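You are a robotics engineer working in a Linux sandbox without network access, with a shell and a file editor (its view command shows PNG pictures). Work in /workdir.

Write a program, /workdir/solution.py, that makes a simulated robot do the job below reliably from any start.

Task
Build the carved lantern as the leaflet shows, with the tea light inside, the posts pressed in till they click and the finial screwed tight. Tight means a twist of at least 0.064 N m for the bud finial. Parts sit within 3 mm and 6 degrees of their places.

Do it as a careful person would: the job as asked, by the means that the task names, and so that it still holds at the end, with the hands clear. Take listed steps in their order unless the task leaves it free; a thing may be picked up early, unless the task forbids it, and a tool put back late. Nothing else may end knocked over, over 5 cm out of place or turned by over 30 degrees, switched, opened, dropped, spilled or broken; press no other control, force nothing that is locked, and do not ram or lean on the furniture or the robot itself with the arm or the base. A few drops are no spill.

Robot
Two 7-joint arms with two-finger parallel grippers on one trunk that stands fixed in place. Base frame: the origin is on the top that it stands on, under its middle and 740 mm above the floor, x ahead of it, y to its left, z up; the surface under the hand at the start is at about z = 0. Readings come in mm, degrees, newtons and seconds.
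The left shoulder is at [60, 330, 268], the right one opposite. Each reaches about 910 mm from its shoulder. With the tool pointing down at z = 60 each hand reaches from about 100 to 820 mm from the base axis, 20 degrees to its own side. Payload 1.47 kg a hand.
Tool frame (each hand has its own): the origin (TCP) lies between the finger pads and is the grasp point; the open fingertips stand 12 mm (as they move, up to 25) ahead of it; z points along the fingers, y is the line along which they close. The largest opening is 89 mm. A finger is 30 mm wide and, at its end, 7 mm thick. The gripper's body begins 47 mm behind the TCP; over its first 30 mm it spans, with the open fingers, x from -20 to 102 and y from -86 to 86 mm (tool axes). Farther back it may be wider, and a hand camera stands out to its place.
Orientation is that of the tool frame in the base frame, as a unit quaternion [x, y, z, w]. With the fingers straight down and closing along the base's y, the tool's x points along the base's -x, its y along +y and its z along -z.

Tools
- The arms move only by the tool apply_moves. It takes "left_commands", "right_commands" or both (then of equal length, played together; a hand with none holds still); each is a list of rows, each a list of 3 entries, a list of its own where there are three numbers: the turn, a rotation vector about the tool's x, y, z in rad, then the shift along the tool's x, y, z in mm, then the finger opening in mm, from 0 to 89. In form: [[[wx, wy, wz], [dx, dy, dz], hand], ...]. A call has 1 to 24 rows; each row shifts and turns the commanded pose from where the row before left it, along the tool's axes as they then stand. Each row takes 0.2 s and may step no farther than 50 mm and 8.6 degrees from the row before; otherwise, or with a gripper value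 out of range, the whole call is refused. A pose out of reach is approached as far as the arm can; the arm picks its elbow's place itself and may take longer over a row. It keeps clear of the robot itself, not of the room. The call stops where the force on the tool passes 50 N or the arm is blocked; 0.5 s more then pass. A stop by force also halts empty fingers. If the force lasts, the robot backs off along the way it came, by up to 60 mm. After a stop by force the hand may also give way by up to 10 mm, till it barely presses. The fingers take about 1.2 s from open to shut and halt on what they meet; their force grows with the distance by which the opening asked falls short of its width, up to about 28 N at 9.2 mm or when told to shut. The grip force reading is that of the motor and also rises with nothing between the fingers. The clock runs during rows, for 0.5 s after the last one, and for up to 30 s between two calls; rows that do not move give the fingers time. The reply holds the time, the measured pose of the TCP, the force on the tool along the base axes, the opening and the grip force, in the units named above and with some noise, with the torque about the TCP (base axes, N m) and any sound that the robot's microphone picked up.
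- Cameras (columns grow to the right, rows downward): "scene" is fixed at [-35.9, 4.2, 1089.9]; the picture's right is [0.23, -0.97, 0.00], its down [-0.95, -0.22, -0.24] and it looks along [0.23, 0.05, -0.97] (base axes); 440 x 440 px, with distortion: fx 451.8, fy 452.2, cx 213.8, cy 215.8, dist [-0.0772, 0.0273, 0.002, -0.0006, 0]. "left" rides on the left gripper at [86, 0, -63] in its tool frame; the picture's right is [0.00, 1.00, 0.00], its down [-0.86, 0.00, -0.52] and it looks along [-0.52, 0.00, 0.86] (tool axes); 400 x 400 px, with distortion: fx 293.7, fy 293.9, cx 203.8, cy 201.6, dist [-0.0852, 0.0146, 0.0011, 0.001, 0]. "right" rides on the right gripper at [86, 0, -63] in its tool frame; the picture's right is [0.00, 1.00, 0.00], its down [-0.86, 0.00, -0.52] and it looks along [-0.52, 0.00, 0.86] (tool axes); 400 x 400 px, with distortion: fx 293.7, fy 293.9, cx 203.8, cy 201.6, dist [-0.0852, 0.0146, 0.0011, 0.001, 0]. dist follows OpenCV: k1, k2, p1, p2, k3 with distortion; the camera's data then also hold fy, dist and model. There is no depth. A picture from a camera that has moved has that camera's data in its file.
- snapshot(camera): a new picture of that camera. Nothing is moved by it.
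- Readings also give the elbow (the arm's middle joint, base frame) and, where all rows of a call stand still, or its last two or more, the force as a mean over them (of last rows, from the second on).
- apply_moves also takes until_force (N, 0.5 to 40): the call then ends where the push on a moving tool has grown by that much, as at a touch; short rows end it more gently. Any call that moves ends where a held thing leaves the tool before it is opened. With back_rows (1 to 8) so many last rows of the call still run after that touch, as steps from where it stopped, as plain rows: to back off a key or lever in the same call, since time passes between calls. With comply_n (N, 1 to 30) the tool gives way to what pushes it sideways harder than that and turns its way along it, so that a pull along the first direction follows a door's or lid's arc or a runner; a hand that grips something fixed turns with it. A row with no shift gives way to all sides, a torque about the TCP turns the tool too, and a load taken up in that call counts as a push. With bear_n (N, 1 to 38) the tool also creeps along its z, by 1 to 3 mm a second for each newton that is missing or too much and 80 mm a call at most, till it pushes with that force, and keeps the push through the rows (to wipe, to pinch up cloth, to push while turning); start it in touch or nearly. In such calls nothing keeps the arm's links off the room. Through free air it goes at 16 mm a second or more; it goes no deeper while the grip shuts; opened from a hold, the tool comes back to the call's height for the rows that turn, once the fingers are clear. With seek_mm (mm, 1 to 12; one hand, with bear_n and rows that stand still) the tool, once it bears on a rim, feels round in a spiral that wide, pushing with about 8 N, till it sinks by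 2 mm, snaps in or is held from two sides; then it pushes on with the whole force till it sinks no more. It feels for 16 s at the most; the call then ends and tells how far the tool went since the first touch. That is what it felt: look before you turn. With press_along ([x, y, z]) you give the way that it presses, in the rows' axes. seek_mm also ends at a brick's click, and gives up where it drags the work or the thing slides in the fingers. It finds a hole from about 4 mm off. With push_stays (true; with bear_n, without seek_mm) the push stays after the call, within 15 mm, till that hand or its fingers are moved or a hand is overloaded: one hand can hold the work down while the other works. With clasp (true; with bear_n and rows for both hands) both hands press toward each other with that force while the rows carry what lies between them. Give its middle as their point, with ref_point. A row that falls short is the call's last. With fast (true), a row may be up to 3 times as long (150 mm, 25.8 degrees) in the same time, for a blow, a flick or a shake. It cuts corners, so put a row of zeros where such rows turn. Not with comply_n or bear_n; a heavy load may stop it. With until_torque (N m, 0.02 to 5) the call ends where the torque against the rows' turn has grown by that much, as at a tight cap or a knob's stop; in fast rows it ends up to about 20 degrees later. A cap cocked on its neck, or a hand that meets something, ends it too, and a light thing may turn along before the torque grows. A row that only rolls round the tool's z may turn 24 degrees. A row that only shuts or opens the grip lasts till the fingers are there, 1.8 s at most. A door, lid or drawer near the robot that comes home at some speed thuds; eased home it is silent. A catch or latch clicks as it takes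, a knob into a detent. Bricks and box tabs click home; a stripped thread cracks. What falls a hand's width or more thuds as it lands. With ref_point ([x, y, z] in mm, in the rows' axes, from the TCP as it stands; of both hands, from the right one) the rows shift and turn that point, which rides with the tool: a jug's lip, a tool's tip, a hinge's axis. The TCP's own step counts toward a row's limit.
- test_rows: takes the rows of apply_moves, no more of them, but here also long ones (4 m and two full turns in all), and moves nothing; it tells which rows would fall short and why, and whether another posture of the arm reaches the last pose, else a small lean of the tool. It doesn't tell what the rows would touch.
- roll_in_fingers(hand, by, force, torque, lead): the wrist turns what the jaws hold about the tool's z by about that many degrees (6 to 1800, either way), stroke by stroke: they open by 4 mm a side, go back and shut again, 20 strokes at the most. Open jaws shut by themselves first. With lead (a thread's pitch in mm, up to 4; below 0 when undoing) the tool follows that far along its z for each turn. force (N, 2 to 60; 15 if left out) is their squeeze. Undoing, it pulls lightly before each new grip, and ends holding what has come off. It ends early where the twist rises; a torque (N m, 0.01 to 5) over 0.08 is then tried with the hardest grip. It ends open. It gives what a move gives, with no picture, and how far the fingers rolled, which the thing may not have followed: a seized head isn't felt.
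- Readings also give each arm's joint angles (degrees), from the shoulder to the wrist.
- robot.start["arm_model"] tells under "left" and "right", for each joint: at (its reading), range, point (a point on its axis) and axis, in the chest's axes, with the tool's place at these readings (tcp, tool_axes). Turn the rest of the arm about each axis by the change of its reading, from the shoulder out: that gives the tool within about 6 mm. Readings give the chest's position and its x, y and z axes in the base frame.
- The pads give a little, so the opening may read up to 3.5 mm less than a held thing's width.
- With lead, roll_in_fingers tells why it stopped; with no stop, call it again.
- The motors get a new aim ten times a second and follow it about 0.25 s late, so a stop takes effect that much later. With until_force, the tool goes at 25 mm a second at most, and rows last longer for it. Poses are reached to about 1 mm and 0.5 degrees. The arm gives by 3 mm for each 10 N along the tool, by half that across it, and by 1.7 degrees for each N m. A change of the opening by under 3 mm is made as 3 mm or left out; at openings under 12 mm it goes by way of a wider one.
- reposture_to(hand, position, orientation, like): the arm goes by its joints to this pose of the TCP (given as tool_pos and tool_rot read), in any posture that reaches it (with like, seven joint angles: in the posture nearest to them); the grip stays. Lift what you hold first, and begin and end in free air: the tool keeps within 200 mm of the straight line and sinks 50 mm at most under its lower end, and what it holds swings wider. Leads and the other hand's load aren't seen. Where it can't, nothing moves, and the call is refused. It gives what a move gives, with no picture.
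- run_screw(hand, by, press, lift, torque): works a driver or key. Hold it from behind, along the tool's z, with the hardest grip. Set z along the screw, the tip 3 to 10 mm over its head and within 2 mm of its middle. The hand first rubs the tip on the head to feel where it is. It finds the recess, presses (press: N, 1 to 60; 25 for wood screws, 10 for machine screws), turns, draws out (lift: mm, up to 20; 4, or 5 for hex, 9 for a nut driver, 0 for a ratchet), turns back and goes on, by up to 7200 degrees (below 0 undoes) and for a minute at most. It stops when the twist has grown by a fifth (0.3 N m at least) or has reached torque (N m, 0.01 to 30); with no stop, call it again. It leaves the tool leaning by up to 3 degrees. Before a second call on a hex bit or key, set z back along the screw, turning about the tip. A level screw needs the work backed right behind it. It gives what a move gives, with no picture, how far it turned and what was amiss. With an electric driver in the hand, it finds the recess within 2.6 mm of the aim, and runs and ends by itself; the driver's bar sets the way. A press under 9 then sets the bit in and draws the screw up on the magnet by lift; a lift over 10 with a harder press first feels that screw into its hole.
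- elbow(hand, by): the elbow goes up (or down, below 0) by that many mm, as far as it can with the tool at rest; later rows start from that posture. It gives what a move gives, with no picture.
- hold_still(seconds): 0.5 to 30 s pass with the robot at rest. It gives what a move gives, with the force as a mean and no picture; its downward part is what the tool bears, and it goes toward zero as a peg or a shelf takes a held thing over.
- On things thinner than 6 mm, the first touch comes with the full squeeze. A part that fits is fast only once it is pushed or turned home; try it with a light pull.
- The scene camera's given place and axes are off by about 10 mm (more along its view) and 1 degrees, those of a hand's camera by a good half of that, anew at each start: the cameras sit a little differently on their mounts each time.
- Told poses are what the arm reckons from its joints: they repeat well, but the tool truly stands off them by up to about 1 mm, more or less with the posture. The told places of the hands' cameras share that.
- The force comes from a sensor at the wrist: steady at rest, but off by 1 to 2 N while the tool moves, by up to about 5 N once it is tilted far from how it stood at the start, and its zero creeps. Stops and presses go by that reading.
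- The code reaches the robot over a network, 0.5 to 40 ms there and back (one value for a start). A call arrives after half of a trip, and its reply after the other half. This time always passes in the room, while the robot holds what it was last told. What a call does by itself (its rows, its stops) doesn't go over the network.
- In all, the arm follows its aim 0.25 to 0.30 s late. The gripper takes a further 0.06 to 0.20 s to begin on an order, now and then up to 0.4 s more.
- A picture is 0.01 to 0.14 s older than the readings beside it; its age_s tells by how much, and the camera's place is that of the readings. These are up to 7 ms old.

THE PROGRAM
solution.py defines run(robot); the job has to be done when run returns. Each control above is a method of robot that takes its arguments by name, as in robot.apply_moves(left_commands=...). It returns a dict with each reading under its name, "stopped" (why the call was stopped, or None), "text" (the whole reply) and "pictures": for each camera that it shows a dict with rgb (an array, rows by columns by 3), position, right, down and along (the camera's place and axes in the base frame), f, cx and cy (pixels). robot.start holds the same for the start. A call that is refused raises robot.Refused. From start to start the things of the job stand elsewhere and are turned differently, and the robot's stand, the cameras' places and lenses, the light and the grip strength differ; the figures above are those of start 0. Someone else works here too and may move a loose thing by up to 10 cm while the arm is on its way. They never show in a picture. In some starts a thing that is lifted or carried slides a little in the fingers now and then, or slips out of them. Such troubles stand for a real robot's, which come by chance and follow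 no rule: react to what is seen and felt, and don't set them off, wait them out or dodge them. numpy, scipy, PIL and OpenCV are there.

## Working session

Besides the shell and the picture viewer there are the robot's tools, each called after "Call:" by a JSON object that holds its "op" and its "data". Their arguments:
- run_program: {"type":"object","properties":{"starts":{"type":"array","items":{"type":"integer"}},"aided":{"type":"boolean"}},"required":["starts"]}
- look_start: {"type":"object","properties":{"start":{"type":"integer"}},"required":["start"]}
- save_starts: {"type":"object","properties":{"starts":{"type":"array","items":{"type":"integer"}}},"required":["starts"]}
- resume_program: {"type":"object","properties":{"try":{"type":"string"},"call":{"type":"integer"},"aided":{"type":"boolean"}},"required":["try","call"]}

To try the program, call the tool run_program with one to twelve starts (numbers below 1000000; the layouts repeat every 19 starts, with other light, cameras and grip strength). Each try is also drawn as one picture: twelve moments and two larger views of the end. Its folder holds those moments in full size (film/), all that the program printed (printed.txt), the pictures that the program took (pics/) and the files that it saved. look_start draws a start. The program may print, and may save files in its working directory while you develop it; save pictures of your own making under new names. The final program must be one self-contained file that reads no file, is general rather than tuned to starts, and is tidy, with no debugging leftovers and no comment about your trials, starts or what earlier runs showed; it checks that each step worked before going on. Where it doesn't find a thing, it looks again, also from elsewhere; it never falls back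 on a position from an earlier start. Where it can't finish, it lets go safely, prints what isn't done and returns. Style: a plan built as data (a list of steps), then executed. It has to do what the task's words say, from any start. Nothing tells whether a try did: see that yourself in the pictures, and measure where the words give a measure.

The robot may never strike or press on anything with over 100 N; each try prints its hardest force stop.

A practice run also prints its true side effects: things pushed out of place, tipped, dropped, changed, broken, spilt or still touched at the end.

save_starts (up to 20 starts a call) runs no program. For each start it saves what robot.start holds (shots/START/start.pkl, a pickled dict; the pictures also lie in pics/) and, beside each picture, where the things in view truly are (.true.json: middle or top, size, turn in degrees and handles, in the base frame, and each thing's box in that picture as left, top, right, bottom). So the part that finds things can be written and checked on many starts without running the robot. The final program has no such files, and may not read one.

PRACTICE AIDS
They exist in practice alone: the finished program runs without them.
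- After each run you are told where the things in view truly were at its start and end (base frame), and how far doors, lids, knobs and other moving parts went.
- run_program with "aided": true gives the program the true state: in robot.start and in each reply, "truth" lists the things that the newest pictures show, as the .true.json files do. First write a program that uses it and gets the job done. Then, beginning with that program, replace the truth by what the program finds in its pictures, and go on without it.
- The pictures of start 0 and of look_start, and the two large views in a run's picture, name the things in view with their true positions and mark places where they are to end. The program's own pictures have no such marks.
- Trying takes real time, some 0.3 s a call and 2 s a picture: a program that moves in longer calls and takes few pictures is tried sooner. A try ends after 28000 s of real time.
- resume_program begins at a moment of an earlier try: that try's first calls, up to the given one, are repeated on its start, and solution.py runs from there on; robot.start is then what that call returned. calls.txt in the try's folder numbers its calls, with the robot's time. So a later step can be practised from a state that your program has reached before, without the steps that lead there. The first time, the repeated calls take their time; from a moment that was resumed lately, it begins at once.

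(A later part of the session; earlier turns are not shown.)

```bash
cd /workdir; cat src/d_hand.py
```

```text
# ---------------------------------------------------------------- the hands

def twist_and_swing(tool):
    """A tool's orientation as its yaw and the rotation vector by which it then leans."""
    upright = tool @ DOWN
    _, _, z, w = Rotation.from_matrix(upright[:3, :3]).as_quat()
    yaw = wrap(math.degrees(2 * math.atan2(z, w)))
    return yaw, coords(at(yaw=-yaw) @ upright)[3:]


def tool_at(position, yaw, pitch=0.0, roll=0.0):
    """A tool pointing down; at yaw 0 its camera is on the -x side, and a pitch above 0 lifts the camera."""
    return placed(at(yaw=yaw) @ pose(turn=(roll, pitch, 0)) @ DOWN, position)


SHOULDER_HEIGHT = 268.0
UPPER_ARM, FOREARM = 293 + 52.5j, 342.5 - 77.5j     # length along the link's axis, and offset across it
FOLDED, STRETCH = 148.0, 635.0      # how near to the shoulder and how far from it the wrist's centre may be
HIGH = 330.0                        # a tool at this height passes over everything

# span: from the shoulder to the wrist's centre; wrist, forearm: the poses of those links.
Posture = namedtuple("Posture", "joints span wrist forearm")


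def easy(posture):
    """Whether the posture keeps well within the joints' ranges."""
    roll, bend, turn = posture.joints[4:]
    return FOLDED < posture.span < STRETCH and abs(roll) < 140 and -82 < bend < 160 and abs(turn) < 150


class Hand:
    """One arm with its gripper and camera."""

    def __init__(self, robot, readings, side):
        self.robot, self.readings, self.side = robot, readings, side
        self.sign = 1 if side == "left" else -1
        self.shoulder = np.array([60.0, 330.0 * self.sign])
        self.mount = MOUNT
        self.opening = 89.0
        self.aim = self.tool
        self.heard = ""
        self.load = None                # the thing that it holds
        self.hold = None                # the grip by which it took that thing
        self.held = None                # that thing's pose in the tool frame

    def read(self, name):
        return np.array(self.readings[f"{self.side}_{name}"], float)

    @property
    def tool(self):
        return pose(self.read("tool_pos"), Rotation.from_quat(self.read("tool_rot")).as_rotvec(degrees=True))

    @property
    def width(self):
        return float(self.read("gripper_width"))

    @property
    def empty(self):
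        return self.width < 2.5

    def call(self, control, **arguments):
        reply = getattr(self.robot, control)(**arguments)
        self.readings.update(reply)
        self.heard += " ".join(line for line in reply["text"].splitlines() if line.startswith("heard"))
        return reply

    def look(self):
        return View(self.robot.snapshot(camera=self.side)["pictures"][self.side], self)

    def posture(self, tool, like=np.zeros(7)):
        """The elbow-up posture that gives the tool this pose, with the wrist's joints nearest to those given.

        The wrist's centre lies on a circle round the tool's axis, where the wrist's hinge is square to the forearm.
        Points of the arm's upright plane are complex numbers: height, and distance outward.
        """
        axis, up = tool[:3, 2], np.array([0.0, 0.0, 1.0])
        aside = circle(1, 0, 120) @ tool[:3, :3].T
        centre = tool[:3, 3] - WRIST_BACK * axis + WRIST_ASIDE * aside
        offset = centre - (*self.shoulder, SHOULDER_HEIGHT)
        outward, line = unit(offset * (1, 1, 0)), offset[:, 2] + 1j * norm(offset[:, :2], axis=1)
        upper, lower, span = abs(UPPER_ARM), abs(FOREARM), abs(line)
        cosine = np.clip((upper ** 2 + span ** 2 - lower ** 2) / (2 * upper * span), -1, 1)
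        elbow = upper * line / span * np.exp(-1j * np.arccos(cosine))
        lean, slope = np.angle(elbow / UPPER_ARM), np.angle((line - elbow) / FOREARM)
        forearm = outward * np.sin(slope)[:, None] + up * np.cos(slope)[:, None]
        level, hinge = np.cross(up, outward), np.cross(axis, aside)
        roll = np.arctan2((np.cross(level, hinge) * forearm).sum(1), (level * hinge).sum(1))
        skew = (forearm * hinge).sum(1)
        bend = np.arctan2((np.cross(forearm, axis) * hinge).sum(1), forearm @ axis)
        joints = np.degrees([np.arctan2(outward[:, 1], outward[:, 0]), lean, 0 * lean, (slope - lean) % math.tau,
                             roll, bend, np.linspace(math.pi, -math.pi, len(aside), endpoint=False)]).T
        joints[:, ::2] *= -self.sign
        k = np.argmin(np.abs(joints - like) @ (0, 0, 0, 0, 1, 0, 0.8) + 1000 * (skew * np.roll(skew, 1) > 0))
        return Posture(joints[k], span[k], along(centre[k], hinge[k], axis), along(centre[k], level[k], forearm[k]))

    def above(self, goal, heights):
        """The postures at these heights over the goal, from which the arm comes down to its plain posture there."""
        postures = [self.posture(goal)]
        for height in heights:
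            postures.append(self.posture(self.raised(goal, height), postures[-1].joints))
        return postures

    def poised(self, goal):
        """Whether the arm, standing over the goal, can come down to it in about its plain posture."""
        off = np.abs(self.read("joint angles") - self.above(goal, [self.aim[2, 3]])[-1].joints)
        return off[2] < 60 and off[4] < 45 and off[6] < 30

    def drawn_in(self, tool):
        """The pose, brought nearer to the shoulder as far as is needed to reach it."""
        for _ in range(20):
            excess = self.posture(tool).span - STRETCH
            if excess < 0:
                break
            tool = pose((*((excess + 1) * unit(self.shoulder - tool[:2, 3])), 0)) @ tool
        return tool

    def raised(self, tool, height):
        return self.drawn_in(placed(tool, (*tool[:2, 3], max(height, tool[2, 3]))))

    def arm(self, tool):
        """Points on the wrist and the forearm."""
        posture = self.posture(tool)
        return np.vstack([carry(posture.wrist, WRIST), carry(posture.forearm, SLEEVE)])

    def outline(self, tool):
        """Points on the hand and its load."""
        if self.load is None:
            return carry(tool, hand_points(round(self.opening)))
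        return carry(tool, np.vstack([hand_points(round(self.width)), carry(self.held, self.load.shape.edges[::3, :3])]))

    def polar(self, tool):
        """Distance and bearing from the shoulder, and the wrist's turn from 'camera outward'."""
        offset = tool[:2, 3] - self.shoulder
        bearing = math.degrees(math.atan2(offset[1], offset[0]))
        return norm(offset), bearing, wrap(twist_and_swing(tool)[0] - bearing + 180)

    def rows(self, poses):
        moves = [coords(inv(a) @ b) for a, b in zip([self.aim] + poses, poses)]
        return [[np.radians(m[3:]).tolist(), m[:3].tolist(), float(self.opening)] for m in moves]

    def play(self, poses, **options):
        """Run through the poses. Returns why the arm stopped, or None."""
        for first in range(0, len(poses), 24):
            part, start = poses[first:first + 24], self.aim
            stopped = self.call("apply_moves", **{self.side + "_commands": self.rows(part)}, **options)["stopped"]
            self.aim = part[-1]
            if stopped:
                way = unit(self.aim[:3, 3] - start[:3, 3])
                halt = placed(self.aim, start[:3, 3] + way * (way @ (self.tool[:3, 3] - start[:3, 3])))
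                off = coords(inv(halt) @ self.tool)
                self.aim = halt if norm(off[:3]) < 3 and norm(off[3:]) < 2 else self.tool
            if self.load and self.empty:
                raise Failed(f"the {self.load.name} slipped out of the fingers")
            if stopped:
                return stopped
        return None

    def arrive(self, stopped):
        """Check that the tool got to where it was sent."""
        off = coords(inv(self.aim) @ self.tool)
        if stopped or norm(off[:3]) > 4 or norm(off[3:]) > 3:
            self.aim = self.tool
            raise Failed(f"the {self.side} hand did not get to where it was sent ({stopped or 'it fell short'})")
        self.aim = self.aim @ pose(0.35 * off[:3], 0.35 * off[3:])

    def move(self, poses):
        """Run through the poses in free air."""
        self.arrive(self.play(poses))

    def straight(self, goal, step=40.0, start=None):
        start = self.aim if start is None else start
        turn = coords(inv(start) @ goal)[3:]
        shift = goal[:3, 3] - start[:3, 3]
        count = max(1, math.ceil(norm(shift) / step), math.ceil(norm(turn) / 8))
        return [placed(start @ pose(turn=turn * k / count), start[:3, 3] + shift * k / count)
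                for k in range(1, count + 1)]

    def arc(self, goal, start=None):
        """Poses on a way round the shoulder that keeps the wrist off the ends of its range."""
        start = self.aim if start is None else start
        ends = np.array([np.r_[self.polar(t), t[2, 3], twist_and_swing(t)[1]] for t in (start, goal)])
        wrist = self.sign * self.read("joint angles")[6]
        if abs(ends[0, 2]) > 140 and abs(wrist) > 100:
            ends[0, 2] = wrist + wrap(ends[0, 2] - wrist)
        for count in itertools.count(1):
            poses = []
            for radius, bearing, twist, z, *swing in np.linspace(*ends, count + 1):
                spot = at(*self.shoulder, z, bearing) @ at(radius)
                poses.append(self.drawn_in(spot @ at(yaw=twist - 180) @ pose(turn=swing) @ DOWN))
            moves = np.array([coords(inv(a) @ b) for a, b in zip(poses, poses[1:])])
            if norm(moves[:, :3], axis=1).max() < 42 and norm(moves[:, 3:], axis=1).max() < 8.3:
                return poses[1:]

    def across(self, goal, height):
        """Poses that go up to the height, and across to the place over the goal."""
        up = self.raised(self.aim, height)
        return self.straight(up) + self.arc(self.raised(goal, height), up)

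    def reaches(self, poses):
        """Whether the arm can run through the poses."""
        few = poses[::-math.ceil(len(poses) / 24)][::-1]
        return "fall short" not in self.robot.test_rows(**{self.side + "_commands": self.rows(few)})["text"]

    def can_go(self, goal, height):
        return (self.posture(goal).span < STRETCH
                and self.reaches(self.across(goal, height) + self.straight(goal, start=self.raised(goal, height))))

    def unwind(self, goal):
        """Go by the joints, high above the table, to the plain posture over the goal."""
        height = HIGH + (0 if self.load is None else norm(self.held[:3, 3]))
        self.play(self.straight(self.raised(self.aim, height)))
        over = self.raised(goal, height)
        try:
            stopped = self.call("reposture_to", hand=self.side, position=over[:3, 3].tolist(),
                                orientation=Rotation.from_matrix(over[:3, :3]).as_quat().tolist(),
                                like=self.above(goal, (height / 2, height))[-1].joints.tolist())["stopped"]
        except self.robot.Refused as refusal:
            print("refused", refusal)  # dev
            stopped = refusal
        self.aim = over
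        self.arrive(stopped)

    def go(self, goal, height):
        """Go up to the height, across and down to the goal, unwinding the arm on the way if it needs that."""
        poses = self.across(goal, height)
        plain = self.reaches(poses)
        if plain:
            self.move(poses)
        if not (plain and self.poised(goal)):
            self.unwind(goal)
        self.move(self.straight(self.raised(goal, height)) + self.straight(goal, start=self.raised(goal, height)))

    def line(self, goal, step=40.0):
        self.move(self.straight(goal, step))

    def lifted(self, by):
        return at(z=by) @ self.aim

    def grip(self, width):
        self.opening = width
        self.play([self.aim])

    def ease(self, goal, force, step=5.0):
        """Go slowly to the goal, or until the push has grown by the force. Returns whether it touched."""
        return self.play(self.straight(goal, step), until_force=force) is not None

    def lower(self, by, force, step=2.0):
        return self.ease(self.lifted(-by), force, step)

    def bear(self, force, **options):
        """Creep downward until the tool pushes with that force."""
        self.play([self.aim] * 4, bear_n=force, press_along=(-self.aim[2, :3]).tolist(), **options)
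        self.aim = self.tool if options else self.lifted(self.tool[2, 3] - self.aim[2, 3])

    def twist(self):
        """The torque on the resting tool about the vertical."""
        self.call("hold_still", seconds=1.0)
        return self.read("ft_torque")[2]

    def facing(self, target, yaw, pitch, distance, aside=(0.0, 0.0)):
        """The tool's pose from which the camera sees the target at that distance."""
        tool = tool_at((0, 0, 0), yaw, pitch)
        return placed(tool, np.asarray(target, float) - carry(tool @ self.mount, (*aside, distance)))

    def outward(self, position):
        """The yaw at which the camera is on the side away from the shoulder."""
        return self.polar(pose(position))[1] + 180
```

```bash
cd /workdir; cat src/e_find.py src/f_calib.py src/g_bench.py
```

```text
# ---------------------------------------------------------------- finding things on the table

# Colours as log(red / green), log(blue / green) and log(green), each less that of the table.
REDWOOD, DARK_WOOD, PALE_WOOD = (0.55, -0.07, 0.0), (0.34, 0.07, -0.35), (0.29, -0.12, 0.3)
BRASS, GILT, WAX = (0.36, -0.92, 0.1), (0.37, -0.6, 0.4), (0.12, 0.12, 0.85)
MAT = (0.37, 0.35, 0.55)
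COLOUR_SPREAD = (0.1, 0.16, 0.45)
TABLE_CHROMA = (-0.05, -0.23)

LEAFLET_SECTION = ((0, 0), (134, 268), (200, 268), (200, 0))      # x from its foot, and z
CLUTTER_HEIGHT = 28.0

CELL = 3.0
CELLS = np.stack(np.meshgrid(np.arange(30, 720, CELL), steps(690, CELL), indexing="ij"), axis=-1)


class Thing:
    """Something on the table. pose is None while its place is unknown."""

    def __init__(self, name, shape, colour=None, symmetry=90, rests=(np.eye(4),), rack=None):
        self.name, self.shape, self.colour = name, shape, colour
        self.symmetry = symmetry        # the turn about its axis after which it looks the same; 0 if round
        self.rests = rests              # the ways in which it can lie on the table, the usual one first
        self.rack = rack                # the rack that is made for it
        self.racked = False             # whether it stands in that rack
        self.pose = None
        self.seat = None                # its pose on the base, once it is part of the lantern

    def alike(self, frame):
        """The poses in which it looks the same as in this one."""
        return [frame @ at(yaw=yaw) for yaw in range(0, 360, self.symmetry or 15)]

    def period(self, rest):
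        """The turn on the table after which it looks the same in that rest."""
        return self.symmetry if abs(rest[2, 2]) > 0.999 else 360


def overhead(view, z):
    """The colours that the view shows at level z over the table's cells, and which cells it shows."""
    points = np.dstack([CELLS, np.full(CELLS.shape[:2], z)])
    pixels = view.project(points).astype(np.float32)
    seen = view.inside(pixels)
    seen[seen] = ~view.hidden(points[seen], view.fingers, 2)
    red, green, blue = np.log(cv2.remap(cv2.blur(view.rgb, (2, 2)), pixels, None, cv2.INTER_LINEAR) + 6).T
    colours = np.stack([red - green, blue - green, green]).T
    table = np.r_[TABLE_CHROMA, 0]
    for radius in (0.17, 0.12, 0.08, 0.08):
        bare = seen & (norm(colours[..., :2] - table[:2], axis=2) < radius)
        table = np.median(colours[bare], axis=0) if bare.any() else table
    return colours - table, seen


def stencil(shape):
    """A filter that responds to a patch with the shape's outline."""
    outline = shape.edges[:, 1::-1] / CELL
    half = int(np.abs(outline).max()) + 6
    inner = np.zeros((2 * half + 1,) * 2, np.uint8)
    cv2.fillConvexPoly(inner, cv2.convexHull(np.rint(16 * (outline + half)).astype(np.int32)), 1, shift=4)
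    ring = cv2.dilate(inner, np.ones((9, 9))) - cv2.dilate(inner, np.ones((3, 3)))
    return (inner / inner.sum() - 0.7 * ring / ring.sum()).astype(np.float32)


def patches(view, thing, rest, allowed):
    """Poses at which a patch has the thing's colour and outline, each with its likeness."""
    shape = moved(thing.shape, rest)
    colours, seen = overhead(view, min(22.0, 0.8 * shape.edges[:, 2].max()))
    likeness = seen * np.exp(-0.5 * (((colours - thing.colour) / COLOUR_SPREAD) ** 2).sum(axis=2))
    if likeness.max() < 0.5:
        return
    period = thing.period(rest)
    yaws = np.arange(0, max(1, min(period, 180)), 10)
    responses = np.stack([cv2.filter2D(likeness, -1, stencil(moved(shape, at(yaw=yaw)))) for yaw in yaws])
    best = responses.max(axis=0) * allowed
    for _ in range(3):
        cell = np.unravel_index(best.argmax(), best.shape)
        if best[cell] < 0.17:
            return
        for yaw in np.arange(yaws[responses[:, cell[0], cell[1]].argmax()], max(period, 1), 180):
            yield at(*CELLS[cell], 0, yaw), best[cell]
        best = best * (norm(CELLS - CELLS[cell], axis=2) > 45)


def settle(views, shape, spot, others, reach, turn):
    """Fit a shape that stands level near the spot; it may be off by reach and by turn."""
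    grid = (steps(reach, max(1.5, reach / 7)),) * 2 + (0, 0, 0, steps(turn, max(2, turn / 5)))
    spot = search(views, shape, spot, grid, others)
    return refine(views, shape, spot, (4, 4, 0, 0, 0, 4 if turn else 0), others)


def find(views, thing, rests, others, allowed=True):
    """The pose at which the views agree best that the thing lies in one of these rests, or None."""
    poses, scores = [], []
    for view, rest in itertools.product(views, rests):
        shape = moved(thing.shape, rest)
        for spot, likeness in patches(view, thing, rest, allowed):
            fit = settle([view], shape, spot, others, 12, 10 if thing.period(rest) else 0)
            shown = view.inside(view.project(carry(fit.pose, shape.edges[:, :3]))).mean()
            poses.append(fit.pose @ rest)
            scores.append(fit.score * shown * min(1.0, 0.4 + likeness) * (fit.count > 15))
    if max(scores, default=0) < 0.5:
        return None
    poses, scores = np.array(poses), np.array(scores)
    alike = (norm(poses[:, None, :3, 3] - poses[:, :3, 3], axis=2) < 25) & (poses[:, :3, 2] @ poses[:, :3, 2].T > 0.9)
    votes = (alike @ scores ** 4 + scores ** 4) * (scores >= 0.5)
    print("find", thing.name, coords(poses[votes.argmax()]), scores[votes.argmax()].round(2), votes.max().round(2), (votes * ~alike[votes.argmax()]).max().round(2))  # dev
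    return poses[votes.argmax()]


def share(views, test):
    """For each of the table's cells, the share of the views that show it in a colour which passes the test."""
    looks = [overhead(view, 0) for view in views]
    return sum(seen & test(colours) for colours, seen in looks) / np.maximum(sum(seen for _, seen in looks), 1)


def tinted(chroma, darkest, brightest):
    return lambda c: (norm(c[..., :2] - chroma, axis=2) < 0.2) & (darkest < c[..., 2]) & (c[..., 2] < brightest)


def scenery(views, known):
    """Bodies for what else is on the table, tents for leaflets and low blocks for the rest, and some bare spots."""
    bare = cv2.morphologyEx(np.uint8(share(views, tinted((0, 0), -9, 0.6)) > 0), cv2.MORPH_CLOSE, np.ones((3, 3)))
    roomy = CELL * cv2.distanceTransform(bare, cv2.DIST_L2, 3) > 50
    roomy &= (np.abs(CELLS[..., 0] - 340) < 190) & (np.abs(CELLS[..., 1]) < 560)
    paper = share(views, tinted(WAX[:2], 0.35, 9))
    unknown = (bare == 0) & (share(views, tinted(MAT[:2], -9, 9)) == 0) & (np.abs(CELLS[..., 0] - 370) < 260)
    for planes, z in itertools.product(known, (10, 30)):
        unknown &= (CELLS @ planes[:, :2].T + z * planes[:, 2] + planes[:, 3]).max(axis=2) > 12
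    count, labels = cv2.connectedComponents(cv2.morphologyEx(np.uint8(unknown), cv2.MORPH_OPEN, np.ones((3, 3))))
    bodies = []
    for blob in (labels == label for label in range(1, count)):
        if paper[blob].mean() > 0.4 and blob.sum() > 150:
            cells = CELLS[blob | (cv2.dilate(np.uint8(blob), np.ones((5, 13))) > 0) & (paper > 0.9)]
            (foot, right), (_, left) = cells.min(axis=0) - 2, cells.max(axis=0) + 2
            bodies += solid([(foot + x, y, z) for x, z in LEAFLET_SECTION for y in (right, left)]).solids
        elif blob.sum() > 14:
            cells = CELLS[cv2.dilate(np.uint8(blob), np.ones((5, 5))) > 0]
            bodies += solid([np.c_[cells, np.full(len(cells), z)] for z in (0, CLUTTER_HEIGHT)]).solids
    return bodies, list(CELLS[::10, ::10][roomy[::10, ::10]])

# ---------------------------------------------------------------- camera calibration

# Wrist turn, pitch, distance and the base's place off the picture's middle.
CALIBRATION_VIEWS = ((-110, 31, 250, (70, -45)), (-110, 0, 250, (-60, -30)), (-40, -8, 270, (0, 20)),
                     (-40, 31, 250, (-75, -50)), (40, 31, 250, (0, 50)), (40, 5, 250, (70, -50)),
                     (110, -8, 270, (0, -40)), (110, 31, 250, (-70, -45)))


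def solve_mount(sightings, base):
    """The camera's pose on the tool and the base's pose that agree best with all sightings.

    A sighting holds the tool's pose, the base's pose in the camera's frame and that fit's information.
    """
    top = at(z=BASE_TOP)
    arm_error = np.diag(np.array([0.3, 0.3, 0.3, 0.08, 0.08, 0.08]) ** 2)
    whiten = [inv(np.linalg.cholesky(inv(information + 1e-3 * np.eye(6)) + arm_error))
              for _, _, information in sightings]

    def poses(values):
        return MOUNT @ pose(values[:3], values[3:6]), base @ at(values[6], values[7], 0, values[8])

    def misfit(values):
        mount, where = poses(values)
        gaps = [w @ coords(inv(tool @ mount @ seen @ top) @ where @ top)
                for w, (tool, seen, _) in zip(whiten, sightings)]
        return np.r_[np.concatenate(gaps), values / np.array([6, 6, 6, 0.7, 0.7, 0.7, 30, 30, 10])]

    result = least_squares(misfit, np.zeros(9), loss="soft_l1", f_scale=2.0)
    return (*poses(result.x), np.abs(result.fun[:-9]).max())


def sight_base(view, base, others, reach):
    grid = (steps(reach, 1.5), steps(reach, 1.5), steps(reach / 2, 8), 0, 0, steps(reach / 4, 2))
    rough = search([view], BASE, base, grid, others)
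    rough = refine([view], BASE, rough, (5, 5, 10, 1, 1, 3), others, (0, 0, BASE_TOP))
    fit = refine([view], joined(MORTISES, block((-65, 65), (-65, 65), (0, BASE_TOP))), rough.pose,
                 (5, 5, 10, 3, 3, 3), others, (0, 0, BASE_TOP))
    if rough.score > 0.55 and fit.score > 0.7 and fit.count > 60:
        return view.tool, inv(view.camera) @ fit.pose, fit.information
    return None


def calibrate(hand, base, others):
    """Find the camera's true place on the hand from views of the bare base. Returns the base's pose."""
    sightings, worst, hand.mount = [], 0.0, MOUNT
    views = CALIBRATION_VIEWS[::1 if hand.polar(hand.aim)[2] < 0 else -1]
    for twist, pitch, distance, aside in views:
        middle = carry(base, (0, 0, BASE_TOP))
        tool = hand.facing(middle, hand.outward(middle) + twist, pitch, distance, aside)
        while tool[2, 3] < 180:
            distance += 10
            tool = hand.facing(middle, hand.outward(middle) + twist, pitch, distance, aside)
        if not hand.can_go(tool, 180):
            continue
        hand.go(tool, 180)
        sighting = sight_base(hand.look(), base, others, 8 if len(sightings) > 2 else 20)
        if sighting:
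            sightings.append(sighting)
            hand.mount, base, worst = solve_mount(sightings, base)
        print("calib", hand.side, bool(sighting), coords(inv(MOUNT) @ hand.mount), coords(base), worst)  # dev
    if len(sightings) < 5 or worst > 6:
        raise Failed(f"the {hand.side} camera could not be calibrated")
    return base



# ---------------------------------------------------------------- the table with all that is on it

SURVEY_SPOTS = ((200, 10, 50), (400, 90, 0), (400, 360, 0), (260, 520, 0))      # x, y and wrist turn, left hand
OTHER_SPOTS = ((300, 0, -40), (480, 220, 40), (230, 210, -40), (480, 480, -40), (130, 560, 0))
SURVEY_HEIGHT = 470.0

POLE = joined(turned((55, 0), (55, 40), count=12), block((-50, 55), (-35, 35), (0, 85)),
              turned((26, 0), (26, 1200), count=12))
COLUMNS = [moved(turned((58, 0), (58, 330), count=12), at(60, y)) for y in (330, -330)]
FIXTURES = joined(POLE, *COLUMNS).solids


def lying(middle, height):
    """The pose of a part on its side, with the middle of its axis at that height over the origin."""
    return pose((middle, 0, height), (0, -90, 0))


def racked(rack, part, z):
    return joined(rack, *[moved(part, at(slot, 0, z)) for slot in RACK_SLOTS])


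class Bench:
    """The hands, the things of the job and what is known of their places."""

    def __init__(self, robot):
        readings = dict(robot.start)
        self.hands = [Hand(robot, readings, side) for side in ("left", "right")]
        self.busy = min(self.hands, key=lambda hand: hand.sign * hand.aim[1, 3])
        self.base = Thing("base", joined(BASE, opening(circle(24.5, BASE_TOP, 36))), REDWOOD)
        self.base.seat = np.eye(4)
        self.cup = Thing("cup", CUP, BRASS, 0)
        self.light = Thing("tea light", LIGHT, WAX, 0)
        self.frame = Thing("top frame", FRAME, REDWOOD)
        self.roof = Thing("roof", ROOF, DARK_WOOD)
        self.finial = Thing("finial", FINIAL, GILT, 0, (lying(22.5, 14.5), np.eye(4)))
        self.post_rack = Thing("post rack", racked(POST_RACK, POST, POST_FOOT), PALE_WOOD, 180)
        self.panel_rack = Thing("panel rack", racked(PANEL_RACK, PANEL, PANEL_FOOT), PALE_WOOD, 180)
        self.posts = [Thing("post", POST, REDWOOD, 90, (lying(POST_LENGTH / 2, 11),), self.post_rack) for _ in RACK_SLOTS]
        self.panels = [Thing("panel", PANEL, PALE_WOOD, 180, (lying(PANEL_HEIGHT / 2, 3),), self.panel_rack)
                       for _ in RACK_SLOTS]
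        self.slots = {}                 # for each rack, the poses of the parts in it
        self.racks = self.post_rack, self.panel_rack
        self.lantern = [self.base]      # the parts that are put together, in their order
        self.things = [self.base, self.frame, self.roof, self.panel_rack, self.post_rack, self.cup, self.light,
                       self.finial, *self.posts, *self.panels]
        self.scenery = []               # bodies for whatever else is on the table
        self.spots = []                 # places where something can be set down
        self.tried = defaultdict(list)  # for each hand, the poses that it has tried in the present step

    def solids(self, *but):
        """The bodies of all things whose places are known, but those named."""
        return [body for thing in self.things if thing.pose is not None and thing not in but
                for body in moved(thing.shape, thing.pose).solids]

    def park(self, hand):
        spot = (250, 560 * hand.sign, HIGH)
        if norm(hand.aim[:3, 3] - spot) > 10:
            hand.go(tool_at(spot, hand.outward(spot)), HIGH)

    def use(self, hand):
        """Make room for this hand."""
        self.park(self.hands[hand is self.hands[0]])
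        self.busy = hand

    def look_down(self, hand, spot, twist=0.0):
        """A picture straight down on a spot of the table, in a list that is empty if the hand can't get there."""
        tool = hand.facing((*spot, 0), hand.outward((*spot, 0)) + twist * hand.sign, 31, SURVEY_HEIGHT)
        self.use(hand)
        if not hand.poised(hand.aim):
            hand.unwind(hand.aim)
        if not hand.can_go(tool, HIGH + 100 * bool(hand.load)):
            return []
        hand.go(tool, HIGH + 100 * bool(hand.load))
        return [hand.look()]

    def overview(self, spots):
        """Pictures of the whole table, by each hand on its own side."""
        views = []
        for hand in sorted(self.hands, key=lambda h: h is not self.busy):
            for x, y, twist in spots[::-1 if hand.sign * hand.aim[1, 3] > 400 else 1]:
                views += self.look_down(hand, (x, y * hand.sign), twist)
        return views

    def lookouts(self, spot=None):
        """Sets of pictures in which to look for something: first above the spot, then all over the table."""
        if spot is not None:
            hand = min(self.hands, key=lambda h: abs(norm(h.shoulder - spot) - 330) + 1000 * bool(h.load))
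            yield self.look_down(hand, spot, -50) + self.look_down(hand, spot, 50)
        for spots in SURVEY_SPOTS, OTHER_SPOTS:
            yield self.overview(spots)

    def locate(self, thing, spot=None):
        """Find a loose thing anew, beginning at the spot."""
        thing.pose = None
        for views in self.lookouts(spot):
            thing.pose = find(views, thing, thing.rests, self.solids())
            if thing.pose is not None:
                return
        raise Failed(f"the {thing.name} is nowhere to be seen")

    def locate_lantern(self):
        """Find the lantern anew, near where it stood."""
        parts = self.lantern
        shape = joined(*[moved(part.shape, part.seat) for part in parts])
        for views in self.lookouts(self.base.pose[:2, 3]):
            views = sorted(views, key=lambda view: norm(view.eye - self.base.pose[:3, 3]))[:2]
            others = self.solids(*parts)
            spot = search(views[:1], shape, self.base.pose, (steps(114, 3), steps(114, 3), 0, 0, 0, steps(45, 3)), others)
            fit = settle(views, shape, spot, others, 4, 4)
            print("lantern", coords(fit.pose), fit.score, fit.count)  # dev
            if fit.score > 0.5:
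                for part in parts:
                    part.pose = fit.pose @ part.seat
                return
        raise Failed("the lantern is nowhere to be seen")

    def find_all(self, things, views, lookouts):
        """Find the things in the views, adding more views for as long as one of them is missing."""
        for more in itertools.chain([[]], lookouts):
            views += more
            for thing in things:
                thing.pose = find(views, thing, thing.rests[:1], self.solids(thing))
            missing = [thing.name for thing in things if thing.pose is None]
            if not missing:
                return
        raise Failed(f"the {missing[0]} is nowhere to be seen")

    def survey(self):
        """Find the base, calibrate both cameras on it, and find everything else."""
        views, lookouts = [], self.lookouts()
        for thing in self.things:
            thing.pose = None
        self.find_all([self.base], views, lookouts)
        for rack in self.racks:
            rack.pose = find(views, rack, rack.rests, ())
        for hand in sorted(self.hands, key=lambda h: h is not self.busy):
            self.use(hand)
            self.base.pose = calibrate(hand, self.base.pose, self.solids(self.base))
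        self.find_all([self.frame, self.roof, *self.racks, self.cup, self.light, self.finial], views, lookouts)
        for rack, shape, parts, z in ((self.post_rack, POST_RACK, self.posts, POST_FOOT),
                                      (self.panel_rack, PANEL_RACK, self.panels, PANEL_FOOT)):
            rack.pose = settle(views, rack.shape, rack.pose, self.solids(rack), 3, 2).pose
            rack.shape, self.slots[rack] = shape, [at(slot, 0, z) for slot in RACK_SLOTS]
            for part, slot in zip(parts, self.slots[rack]):
                part.pose, part.racked = rack.pose @ slot, True
        self.scenery, self.spots = scenery(views, self.solids() + FIXTURES)
```

```bash
cd /workdir; cat src/h_job.py
```

```text
# ---------------------------------------------------------------- handling the parts

# pose: the tool in the thing's frame; opening: of the fingers before they shut; width: of what they then hold;
# back: how far behind the grip the hand pauses for a look.
Grip = namedtuple("Grip", "pose opening width back")

# How a part goes into a seat. entry: how far above its seat it can first meet a rim; inside: the height under
# which it is past that rim; forces: with which it is lowered home, one after the other; standoff: how far the hand
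# stands back to look past the part.
Entry = namedtuple("Entry", "entry inside forces standoff")

# grips: by which a part is put into one of the seats on its support; spare: further grips, for turning it over.
Fitting = namedtuple("Fitting", "grips spare seats entry")

# A hand takes the thing from the pose start by the grip, and puts it at the pose goal.
Carry = namedtuple("Carry", "hand thing grip start goal final")

# Sideways offsets with which a part is offered to its place, one for each attempt.
OFFERS = ((0, 0), (0, 0), (0.8, 0), (0, 0.8), (-0.8, 0), (0, -0.8), (1.5, 1.5), (-1.5, -1.5), (1.5, -1.5), (-1.5, 1.5))
SLIDE_ROOM = 42.0       # kept free under a held part between two looks, as it may slide down in the fingers
SEATED = 2.2            # a part stands no higher than this above its seat
RACKING = Entry(18, 10, (4,), 0)
DETOUR = 6.0            # the cost of setting a part down on its way


class Handling(Bench):
    """Reaching for things, taking them and putting them somewhere."""

    # ------------------------------------------------------------ room and reach

    def room(self, points, solids, limit=25.0):
        """The least distance, up to the limit, from the points to the solids, the robot's stand and the scenery."""
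        least, low, high = limit, points.min(axis=0), points.max(axis=0)
        for planes in solids + FIXTURES + self.scenery:
            gaps = np.minimum(planes[:, :3] * low, planes[:, :3] * high).sum(axis=1) + planes[:, 3]
            if gaps.max() < least:
                side = planes[gaps.argmax()]
                near = points[points @ side[:3] + side[3] < least]
                least = (planes[:, :3] @ near.T + planes[:, 3:]).max(axis=0).min(initial=least)
        return least

    def strain(self, hand, tool, opening):
        """How awkward it is for the arm to come down to this pose of the tool; infinite where it can't."""
        if tool[2, 2] > -0.45 or (hand_points(round(opening)) @ tool[2, :3]).min() + tool[2, 3] < 0.8:
            return math.inf
        posture = hand.posture(tool)
        if not (easy(posture) and all(map(easy, hand.above(tool, (tool[2, 3] + 70, HIGH))))):
            return math.inf
        tried = sum(norm(coords(inv(tool) @ other) / (10, 10, 10, 25, 25, 25)) < 1 for other in self.tried[hand.side])
        return ((posture.joints[6] / 120) ** 4 + (posture.joints[4] / 60) ** 2 + (posture.span / 450) ** 4
                + (FOLDED / posture.span) ** 4 + lean_of(tool @ DOWN) / 8 + 3 * tried)

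    def squeeze(self, hand, tool, opening, solids):
        """How tight it is for the hand to come down to this pose; infinite where it would touch something."""
        points, arm = carry(tool, hand_points(round(opening))), hand.arm(tool)
        if arm[:, 2].min() < 15 or self.room(arm, solids, 20.0) < 20:
            return math.inf
        shifts = (0, 0, 0), (0, 0, 30), (0, 0, 90), -55 * tool[:3, 2]
        room = self.room(np.vstack([points + shift for shift in shifts]), solids, 20.0)
        return ((20 - room) / 8) ** 2 if room > 4 else math.inf

    def approach(self, hand, thing, place, grip, opening, solids):
        """The least cost of holding the thing at that place by that grip, and the thing's pose for it."""
        least, best = math.inf, None
        options = [(self.strain(hand, frame @ grip.pose, opening), frame) for frame in thing.alike(place)]
        for cost, frame in sorted(options, key=lambda option: option[0]):
            if cost < least:
                cost += self.squeeze(hand, frame @ grip.pose, opening, solids)
            if cost < least:
                least, best = cost, frame
        return least, best

    # ------------------------------------------------------------ planning a carry

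    def stops(self, thing, rests):
        """Poses at which the thing can be set down: in its rack, or in these rests on open spots of the table."""
        solids, chosen = self.solids(thing), []

        def merit(spot):
            room = self.room(np.array([(*spot, z) for z in (5.0, 60.0, 120.0)]), solids, 110.0)
            return room + min(norm(spot - self.base.pose[:2, 3]) - 240, 0) - 0.1 * norm(spot - (350, 0))

        for spot in sorted(self.spots, key=merit, reverse=True):
            if len(chosen) < 10 and all(norm(spot - other) > 100 for other in chosen):
                chosen.append(spot)
        places = [at(*spot, 0, yaw) @ rest for spot in chosen for rest in rests
                  for yaw in range(0, max(thing.period(rest), 1), 30)]
        places = [place for place in places if self.room(carry(place, thing.shape.edges[:, :3]), solids) > 20]
        return places + self.vacant([thing.rack.pose @ slot for slot in self.slots.get(thing.rack, ())])

    def vacant(self, places):
        taken = np.array([thing.pose[:3, 3] for thing in self.things if thing.pose is not None])
        return [place for place in places if norm(taken - place[:3, 3], axis=1).min() > 3]

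    def crowding(self, thing, place):
        """How much the thing, put there, would be in the way of picking up the others."""
        return sum((110 / max(30.0, norm(other.pose[:2, 3] - place[:2, 3]))) ** 4 for other in self.things
                   if other is not thing and other.pose is not None and other not in self.racks and not other.racked)

    def plan(self, things, fitting, goals):
        """The first carry of the easiest way to bring one of the things, all of a kind, to one of the goals.

        Where no single carry does that, the thing is set down on the way, up to three times.
        """
        ways = list(itertools.product(self.hands, fitting.grips + fitting.spare))
        load = self.busy.load

        def table(thing, places, final=False):
            solids = self.solids(thing)
            cells = [self.approach(hand, thing, place, grip, grip.width + 16 if final else grip.opening, solids)
                     if not final or any(grip is other for other in fitting.grips) else (math.inf, None)
                     for place in places for hand, grip in ways]
            return np.reshape([cost for cost, _ in cells], (-1, len(ways))), [frame for _, frame in cells]

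        def stack(*tables):
            return np.vstack([costs for costs, _ in tables]), [frame for _, frames in tables for frame in frames]

        if load:
            things = [load]
            held = [0 if hand is self.busy and grip is hand.hold else math.inf for hand, grip in ways]
            picks, starts = np.array([held]), [None] * len(ways)
        else:
            picks, starts = stack(*[table(thing, [thing.pose]) for thing in things])
        picks = picks + [0.5 * (hand is not self.busy) for hand, _ in ways]
        thing = things[picks.min(axis=1).argmin()]
        ends, frames = table(thing, goals, True)
        upright = [rest for rest in thing.rests if rest[2, 2] > 0.999]
        for rests, rounds in (upright, 1), (thing.rests, 3):
            if (picks.min(axis=0) + ends.min(axis=0)).min() == math.inf and picks.min() < math.inf:
                places = self.stops(thing, rests)
                costs, poses = table(thing, places)
                extra = DETOUR + np.array([self.crowding(thing, place) for place in places])
                for _ in range(rounds):
                    onward = extra + (costs + ends.min(axis=0)).min(axis=1)
                    ends, frames = stack((ends, frames), (costs + onward[:, None], poses))
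        totals = picks.min(axis=0) + ends.min(axis=0)
        if totals.min() == math.inf:
            raise NoWay(f"there is no way to carry the {thing.name}")
        way = totals.argmin()
        pick, end = picks[:, way].argmin(), ends[:, way].argmin()
        hand, grip = ways[way]
        print("plan", thing.name, hand.side, totals.min().round(2), load or hand.posture(starts[pick * len(ways) + way] @ grip.pose).joints.round(), hand.posture(frames[end * len(ways) + way] @ grip.pose).joints.round())  # dev
        return Carry(hand, things[pick], grip, starts[pick * len(ways) + way], frames[end * len(ways) + way],
                     end < len(goals))

    def travel(self, hand, goal):
        """Take the hand to the goal, over everything that is on the table."""
        solids = self.solids()
        tallest = max(carry(t.pose, t.shape.edges[:, :3])[:, 2].max() for t in self.things if t.pose is not None)
        hang = max(tool[2, 3] - points(tool)[:, 2].min() for tool in (hand.aim, goal) for points in (hand.outline, hand.arm))
        for height in tallest + hang + (SLIDE_ROOM if hand.load else 25) + np.array([0, 45, 105]):
            poses = [tool for tool in hand.across(goal, height) if tool[2, 3] > height - 1]
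            if all(self.room(points(tool), solids) > 10 for tool in poses for points in (hand.outline, hand.arm)):
                break
        hand.go(goal, height)

    # ------------------------------------------------------------ looking

    def cover(self, hand, view, *but):
        """The solids that may hide something in the view."""
        load = moved(hand.load.shape, view.tool @ hand.held).solids if hand.load else []
        return self.solids(*but) + load

    def sight(self, hand, view, things, reach):
        """Fit things that stand together to the view and correct their poses. Returns how far off they were."""
        lead = things[0]
        spot = at(*carry(lead.pose, lead.shape.edges[:, :3]).mean(axis=0)[:2])
        shape = joined(*[moved(thing.shape, inv(spot) @ thing.pose) for thing in things])
        turns = lead.symmetry or lean_of(lead.pose) > 30
        grid = (steps(reach, 1.5), steps(reach, 1.5), 0, 0, 0, steps(reach, 1.5) if turns else 0)
        print("sight", lead.name, end="")  # dev
        fit = follow([view], shape, spot, (0.8, 0.8, 0.3, 0, 0, 0.5 * bool(turns)), grid,
                     self.cover(hand, view, *things))
        if fit.score < 0.33 or fit.count < 15:
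            raise Moved(lead)
        for thing in things:
            thing.pose = fit.pose @ inv(spot) @ thing.pose
        return norm(fit.pose[:2, 3] - spot[:2, 3]) + 0.3 * abs(yaw_of(fit.pose))

    def sight_load(self, hand, view):
        """Fit the held thing to the view: it may have slid and tipped between the fingers. Returns how far it slid."""
        shape, tips = moved(hand.load.shape, hand.held), bool(hand.load.symmetry)
        slack = np.array([0.5, 0.3, 0.4, 0.2 * tips, 0.3 * tips, 0.3 * tips])
        grid = (steps(5, 1), 0, steps(8, 1), 0, steps(9, 1.5) if tips else 0, 0)
        overlap = fingertip(hand.width) - shape.edges[:, 2].min()
        print("load", end="")  # dev
        best = follow([view], shape, view.tool, slack, grid)
        for slide in np.arange(13, min(overlap, SLIDE_ROOM + 10), 13):
            fit = refine([view], shape, search([view], shape, view.tool @ at(z=slide), grid), 3.0 * (slack > 0))
            print("   slide", slide, coords(inv(view.tool) @ fit.pose), round(fit.score, 2), fit.count)  # dev
            best = fit if fit.score > best.score + 0.1 else best
        change = inv(view.tool) @ best.pose
        hand.held = change @ hand.held
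        return norm(change[:3, 3])

    def rise(self, hand, thing):
        """How far above its pose the thing shows; infinite if it doesn't show there."""
        view = hand.look()
        print("rise", thing.name, end="")  # dev
        fit = follow([view], thing.shape, thing.pose, (0.6, 0.6, 1, 0, 0, 0.5 * bool(thing.symmetry)),
                     (0, 0, np.arange(-2.0, 25), 0, 0, 0), self.cover(hand, view, thing))
        return fit.pose[2, 3] - thing.pose[2, 3] if fit.score > 0.33 else math.inf

    # ------------------------------------------------------------ taking and placing

    def take(self, hand, thing, grip):
        """Pick the thing up."""
        company = [thing.rack, thing] if thing.racked else [thing]
        hand.opening = grip.opening
        self.tried[hand.side].append(thing.pose @ grip.pose)
        self.travel(hand, thing.pose @ grip.pose @ at(z=-grip.back))
        if self.sight(hand, hand.look(), company, 6) > 6:
            raise Moved(thing)
        goal = thing.pose @ grip.pose
        hand.line(goal @ at(z=8 - grip.back))
        try:
            if hand.ease(goal, 5, 8) or self.sight(hand, hand.look(), company, 6) > 3:
                raise Moved(thing)
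            hand.grip(0)
            if abs(hand.width - grip.width) > 4:
                hand.grip(grip.opening)
                raise Moved(thing)
        except Moved:
            hand.line(goal @ at(z=-grip.back))
            raise
        before = inv(hand.tool) @ thing.pose
        if not thing.racked:
            self.spots.append(carry(thing.pose, thing.shape.edges[:, :3]).mean(axis=0)[:2])
        hand.load, hand.hold, hand.held = thing, grip, at(y=-(before @ grip.pose)[1, 3]) @ before
        thing.pose, thing.racked = None, False
        hand.heard = ""
        hand.line(hand.lifted(25), 8)

    def offer(self, hand, support, seat, way):
        """Lower the held part into its seat on the support, the first of some things that stand together.

        Returns the height above the seat at which it stopped.
        """
        def tool_for(height, offset=(0, 0), standoff=0.0):
            return support[0].pose @ seat @ at(*offset, height) @ inv(hand.held) @ at(-standoff)

        def height():
            print("  at", coords(inv(support[0].pose @ seat) @ hand.tool @ hand.held))  # dev
            return (inv(support[0].pose @ seat) @ hand.tool @ hand.held)[2, 3]

        def look(reach):
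            view = hand.look()
            self.sight_load(hand, view)
            self.sight(hand, view, support, reach)

        clear = way.entry + (25 if way.standoff else SLIDE_ROOM)
        self.tried[hand.side].append(tool_for(0))
        self.travel(hand, tool_for(clear, standoff=way.standoff))
        look(9)
        for number, offset in enumerate(OFFERS):
            if not way.standoff:
                hand.ease(tool_for(way.entry + 7), 4)
                look(3)
            elif number:
                hand.line(tool_for(clear), 12)
                hand.line(tool_for(clear, standoff=way.standoff), 25)
                look(3)
            hand.line(tool_for(clear if way.standoff else way.entry + 7, offset), 12)
            print("offer", offset)  # dev
            if not hand.ease(tool_for(way.entry + 2, offset), 4):
                if not hand.ease(tool_for(way.inside - 3, offset), 3, 1.0):
                    break
            if self.sight_load(hand, hand.look()) < 2:
                if height() > way.inside:
                    hand.bear(5)
                if height() > way.inside:
                    hand.bear(5, seek_mm=2)
            if height() < way.inside:
                break
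            hand.line(hand.lifted(6))
        else:
            raise Failed(f"the {hand.load.name} does not go into its place")
        for force in way.forces:
            hand.lower(max(height(), 0) + 4, force, 3.0)
            if height() < SEATED:
                break
        return height()

    def let_go(self, hand, opening):
        hand.load.pose, hand.load = hand.tool @ hand.held, None
        hand.grip(opening)

    def set_down(self, hand, goal):
        """Set the held thing down, in its rack or on the table."""
        thing, rack = hand.load, hand.load.rack
        thing.racked = bool(rack) and lean_of(goal) < 45
        if thing.racked:
            self.offer(hand, [rack], inv(rack.pose) @ goal, RACKING)
        else:
            self.tried[hand.side].append(goal @ inv(hand.held))
            self.travel(hand, at(z=SLIDE_ROOM) @ goal @ inv(hand.held))
            self.sight_load(hand, hand.look())
            if not hand.ease(at(z=4) @ goal @ inv(hand.held), 4):
                hand.lower(9, 2, 1.0)
        print("set down", coords(inv(goal) @ hand.tool @ hand.held))  # dev
        self.let_go(hand, hand.hold.opening)
        thing.pose = goal if thing.racked else placed(goal, (*thing.pose[:2, 3], goal[2, 3]))
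        hand.line(hand.aim @ at(z=-hand.hold.back), 10)

    def fetch(self, parts, fitting, goals, ready_only=False):
        """Take one of the parts in a grip that fits one of the goals. Returns that last carry, still to be done."""
        for _ in range(5):
            for part in parts:
                if part.pose is None and part is not self.busy.load:
                    self.locate(part)
            move = self.plan(parts, fitting, goals)
            if move.final and ready_only:
                return move
            self.use(move.hand)
            if move.hand.load is None:
                move.thing.pose = move.start
                self.take(move.hand, move.thing, move.grip)
            if move.final:
                return move
            self.set_down(move.hand, move.goal)
        raise NoWay(f"the {parts[0].name} does not come to lie well")
```

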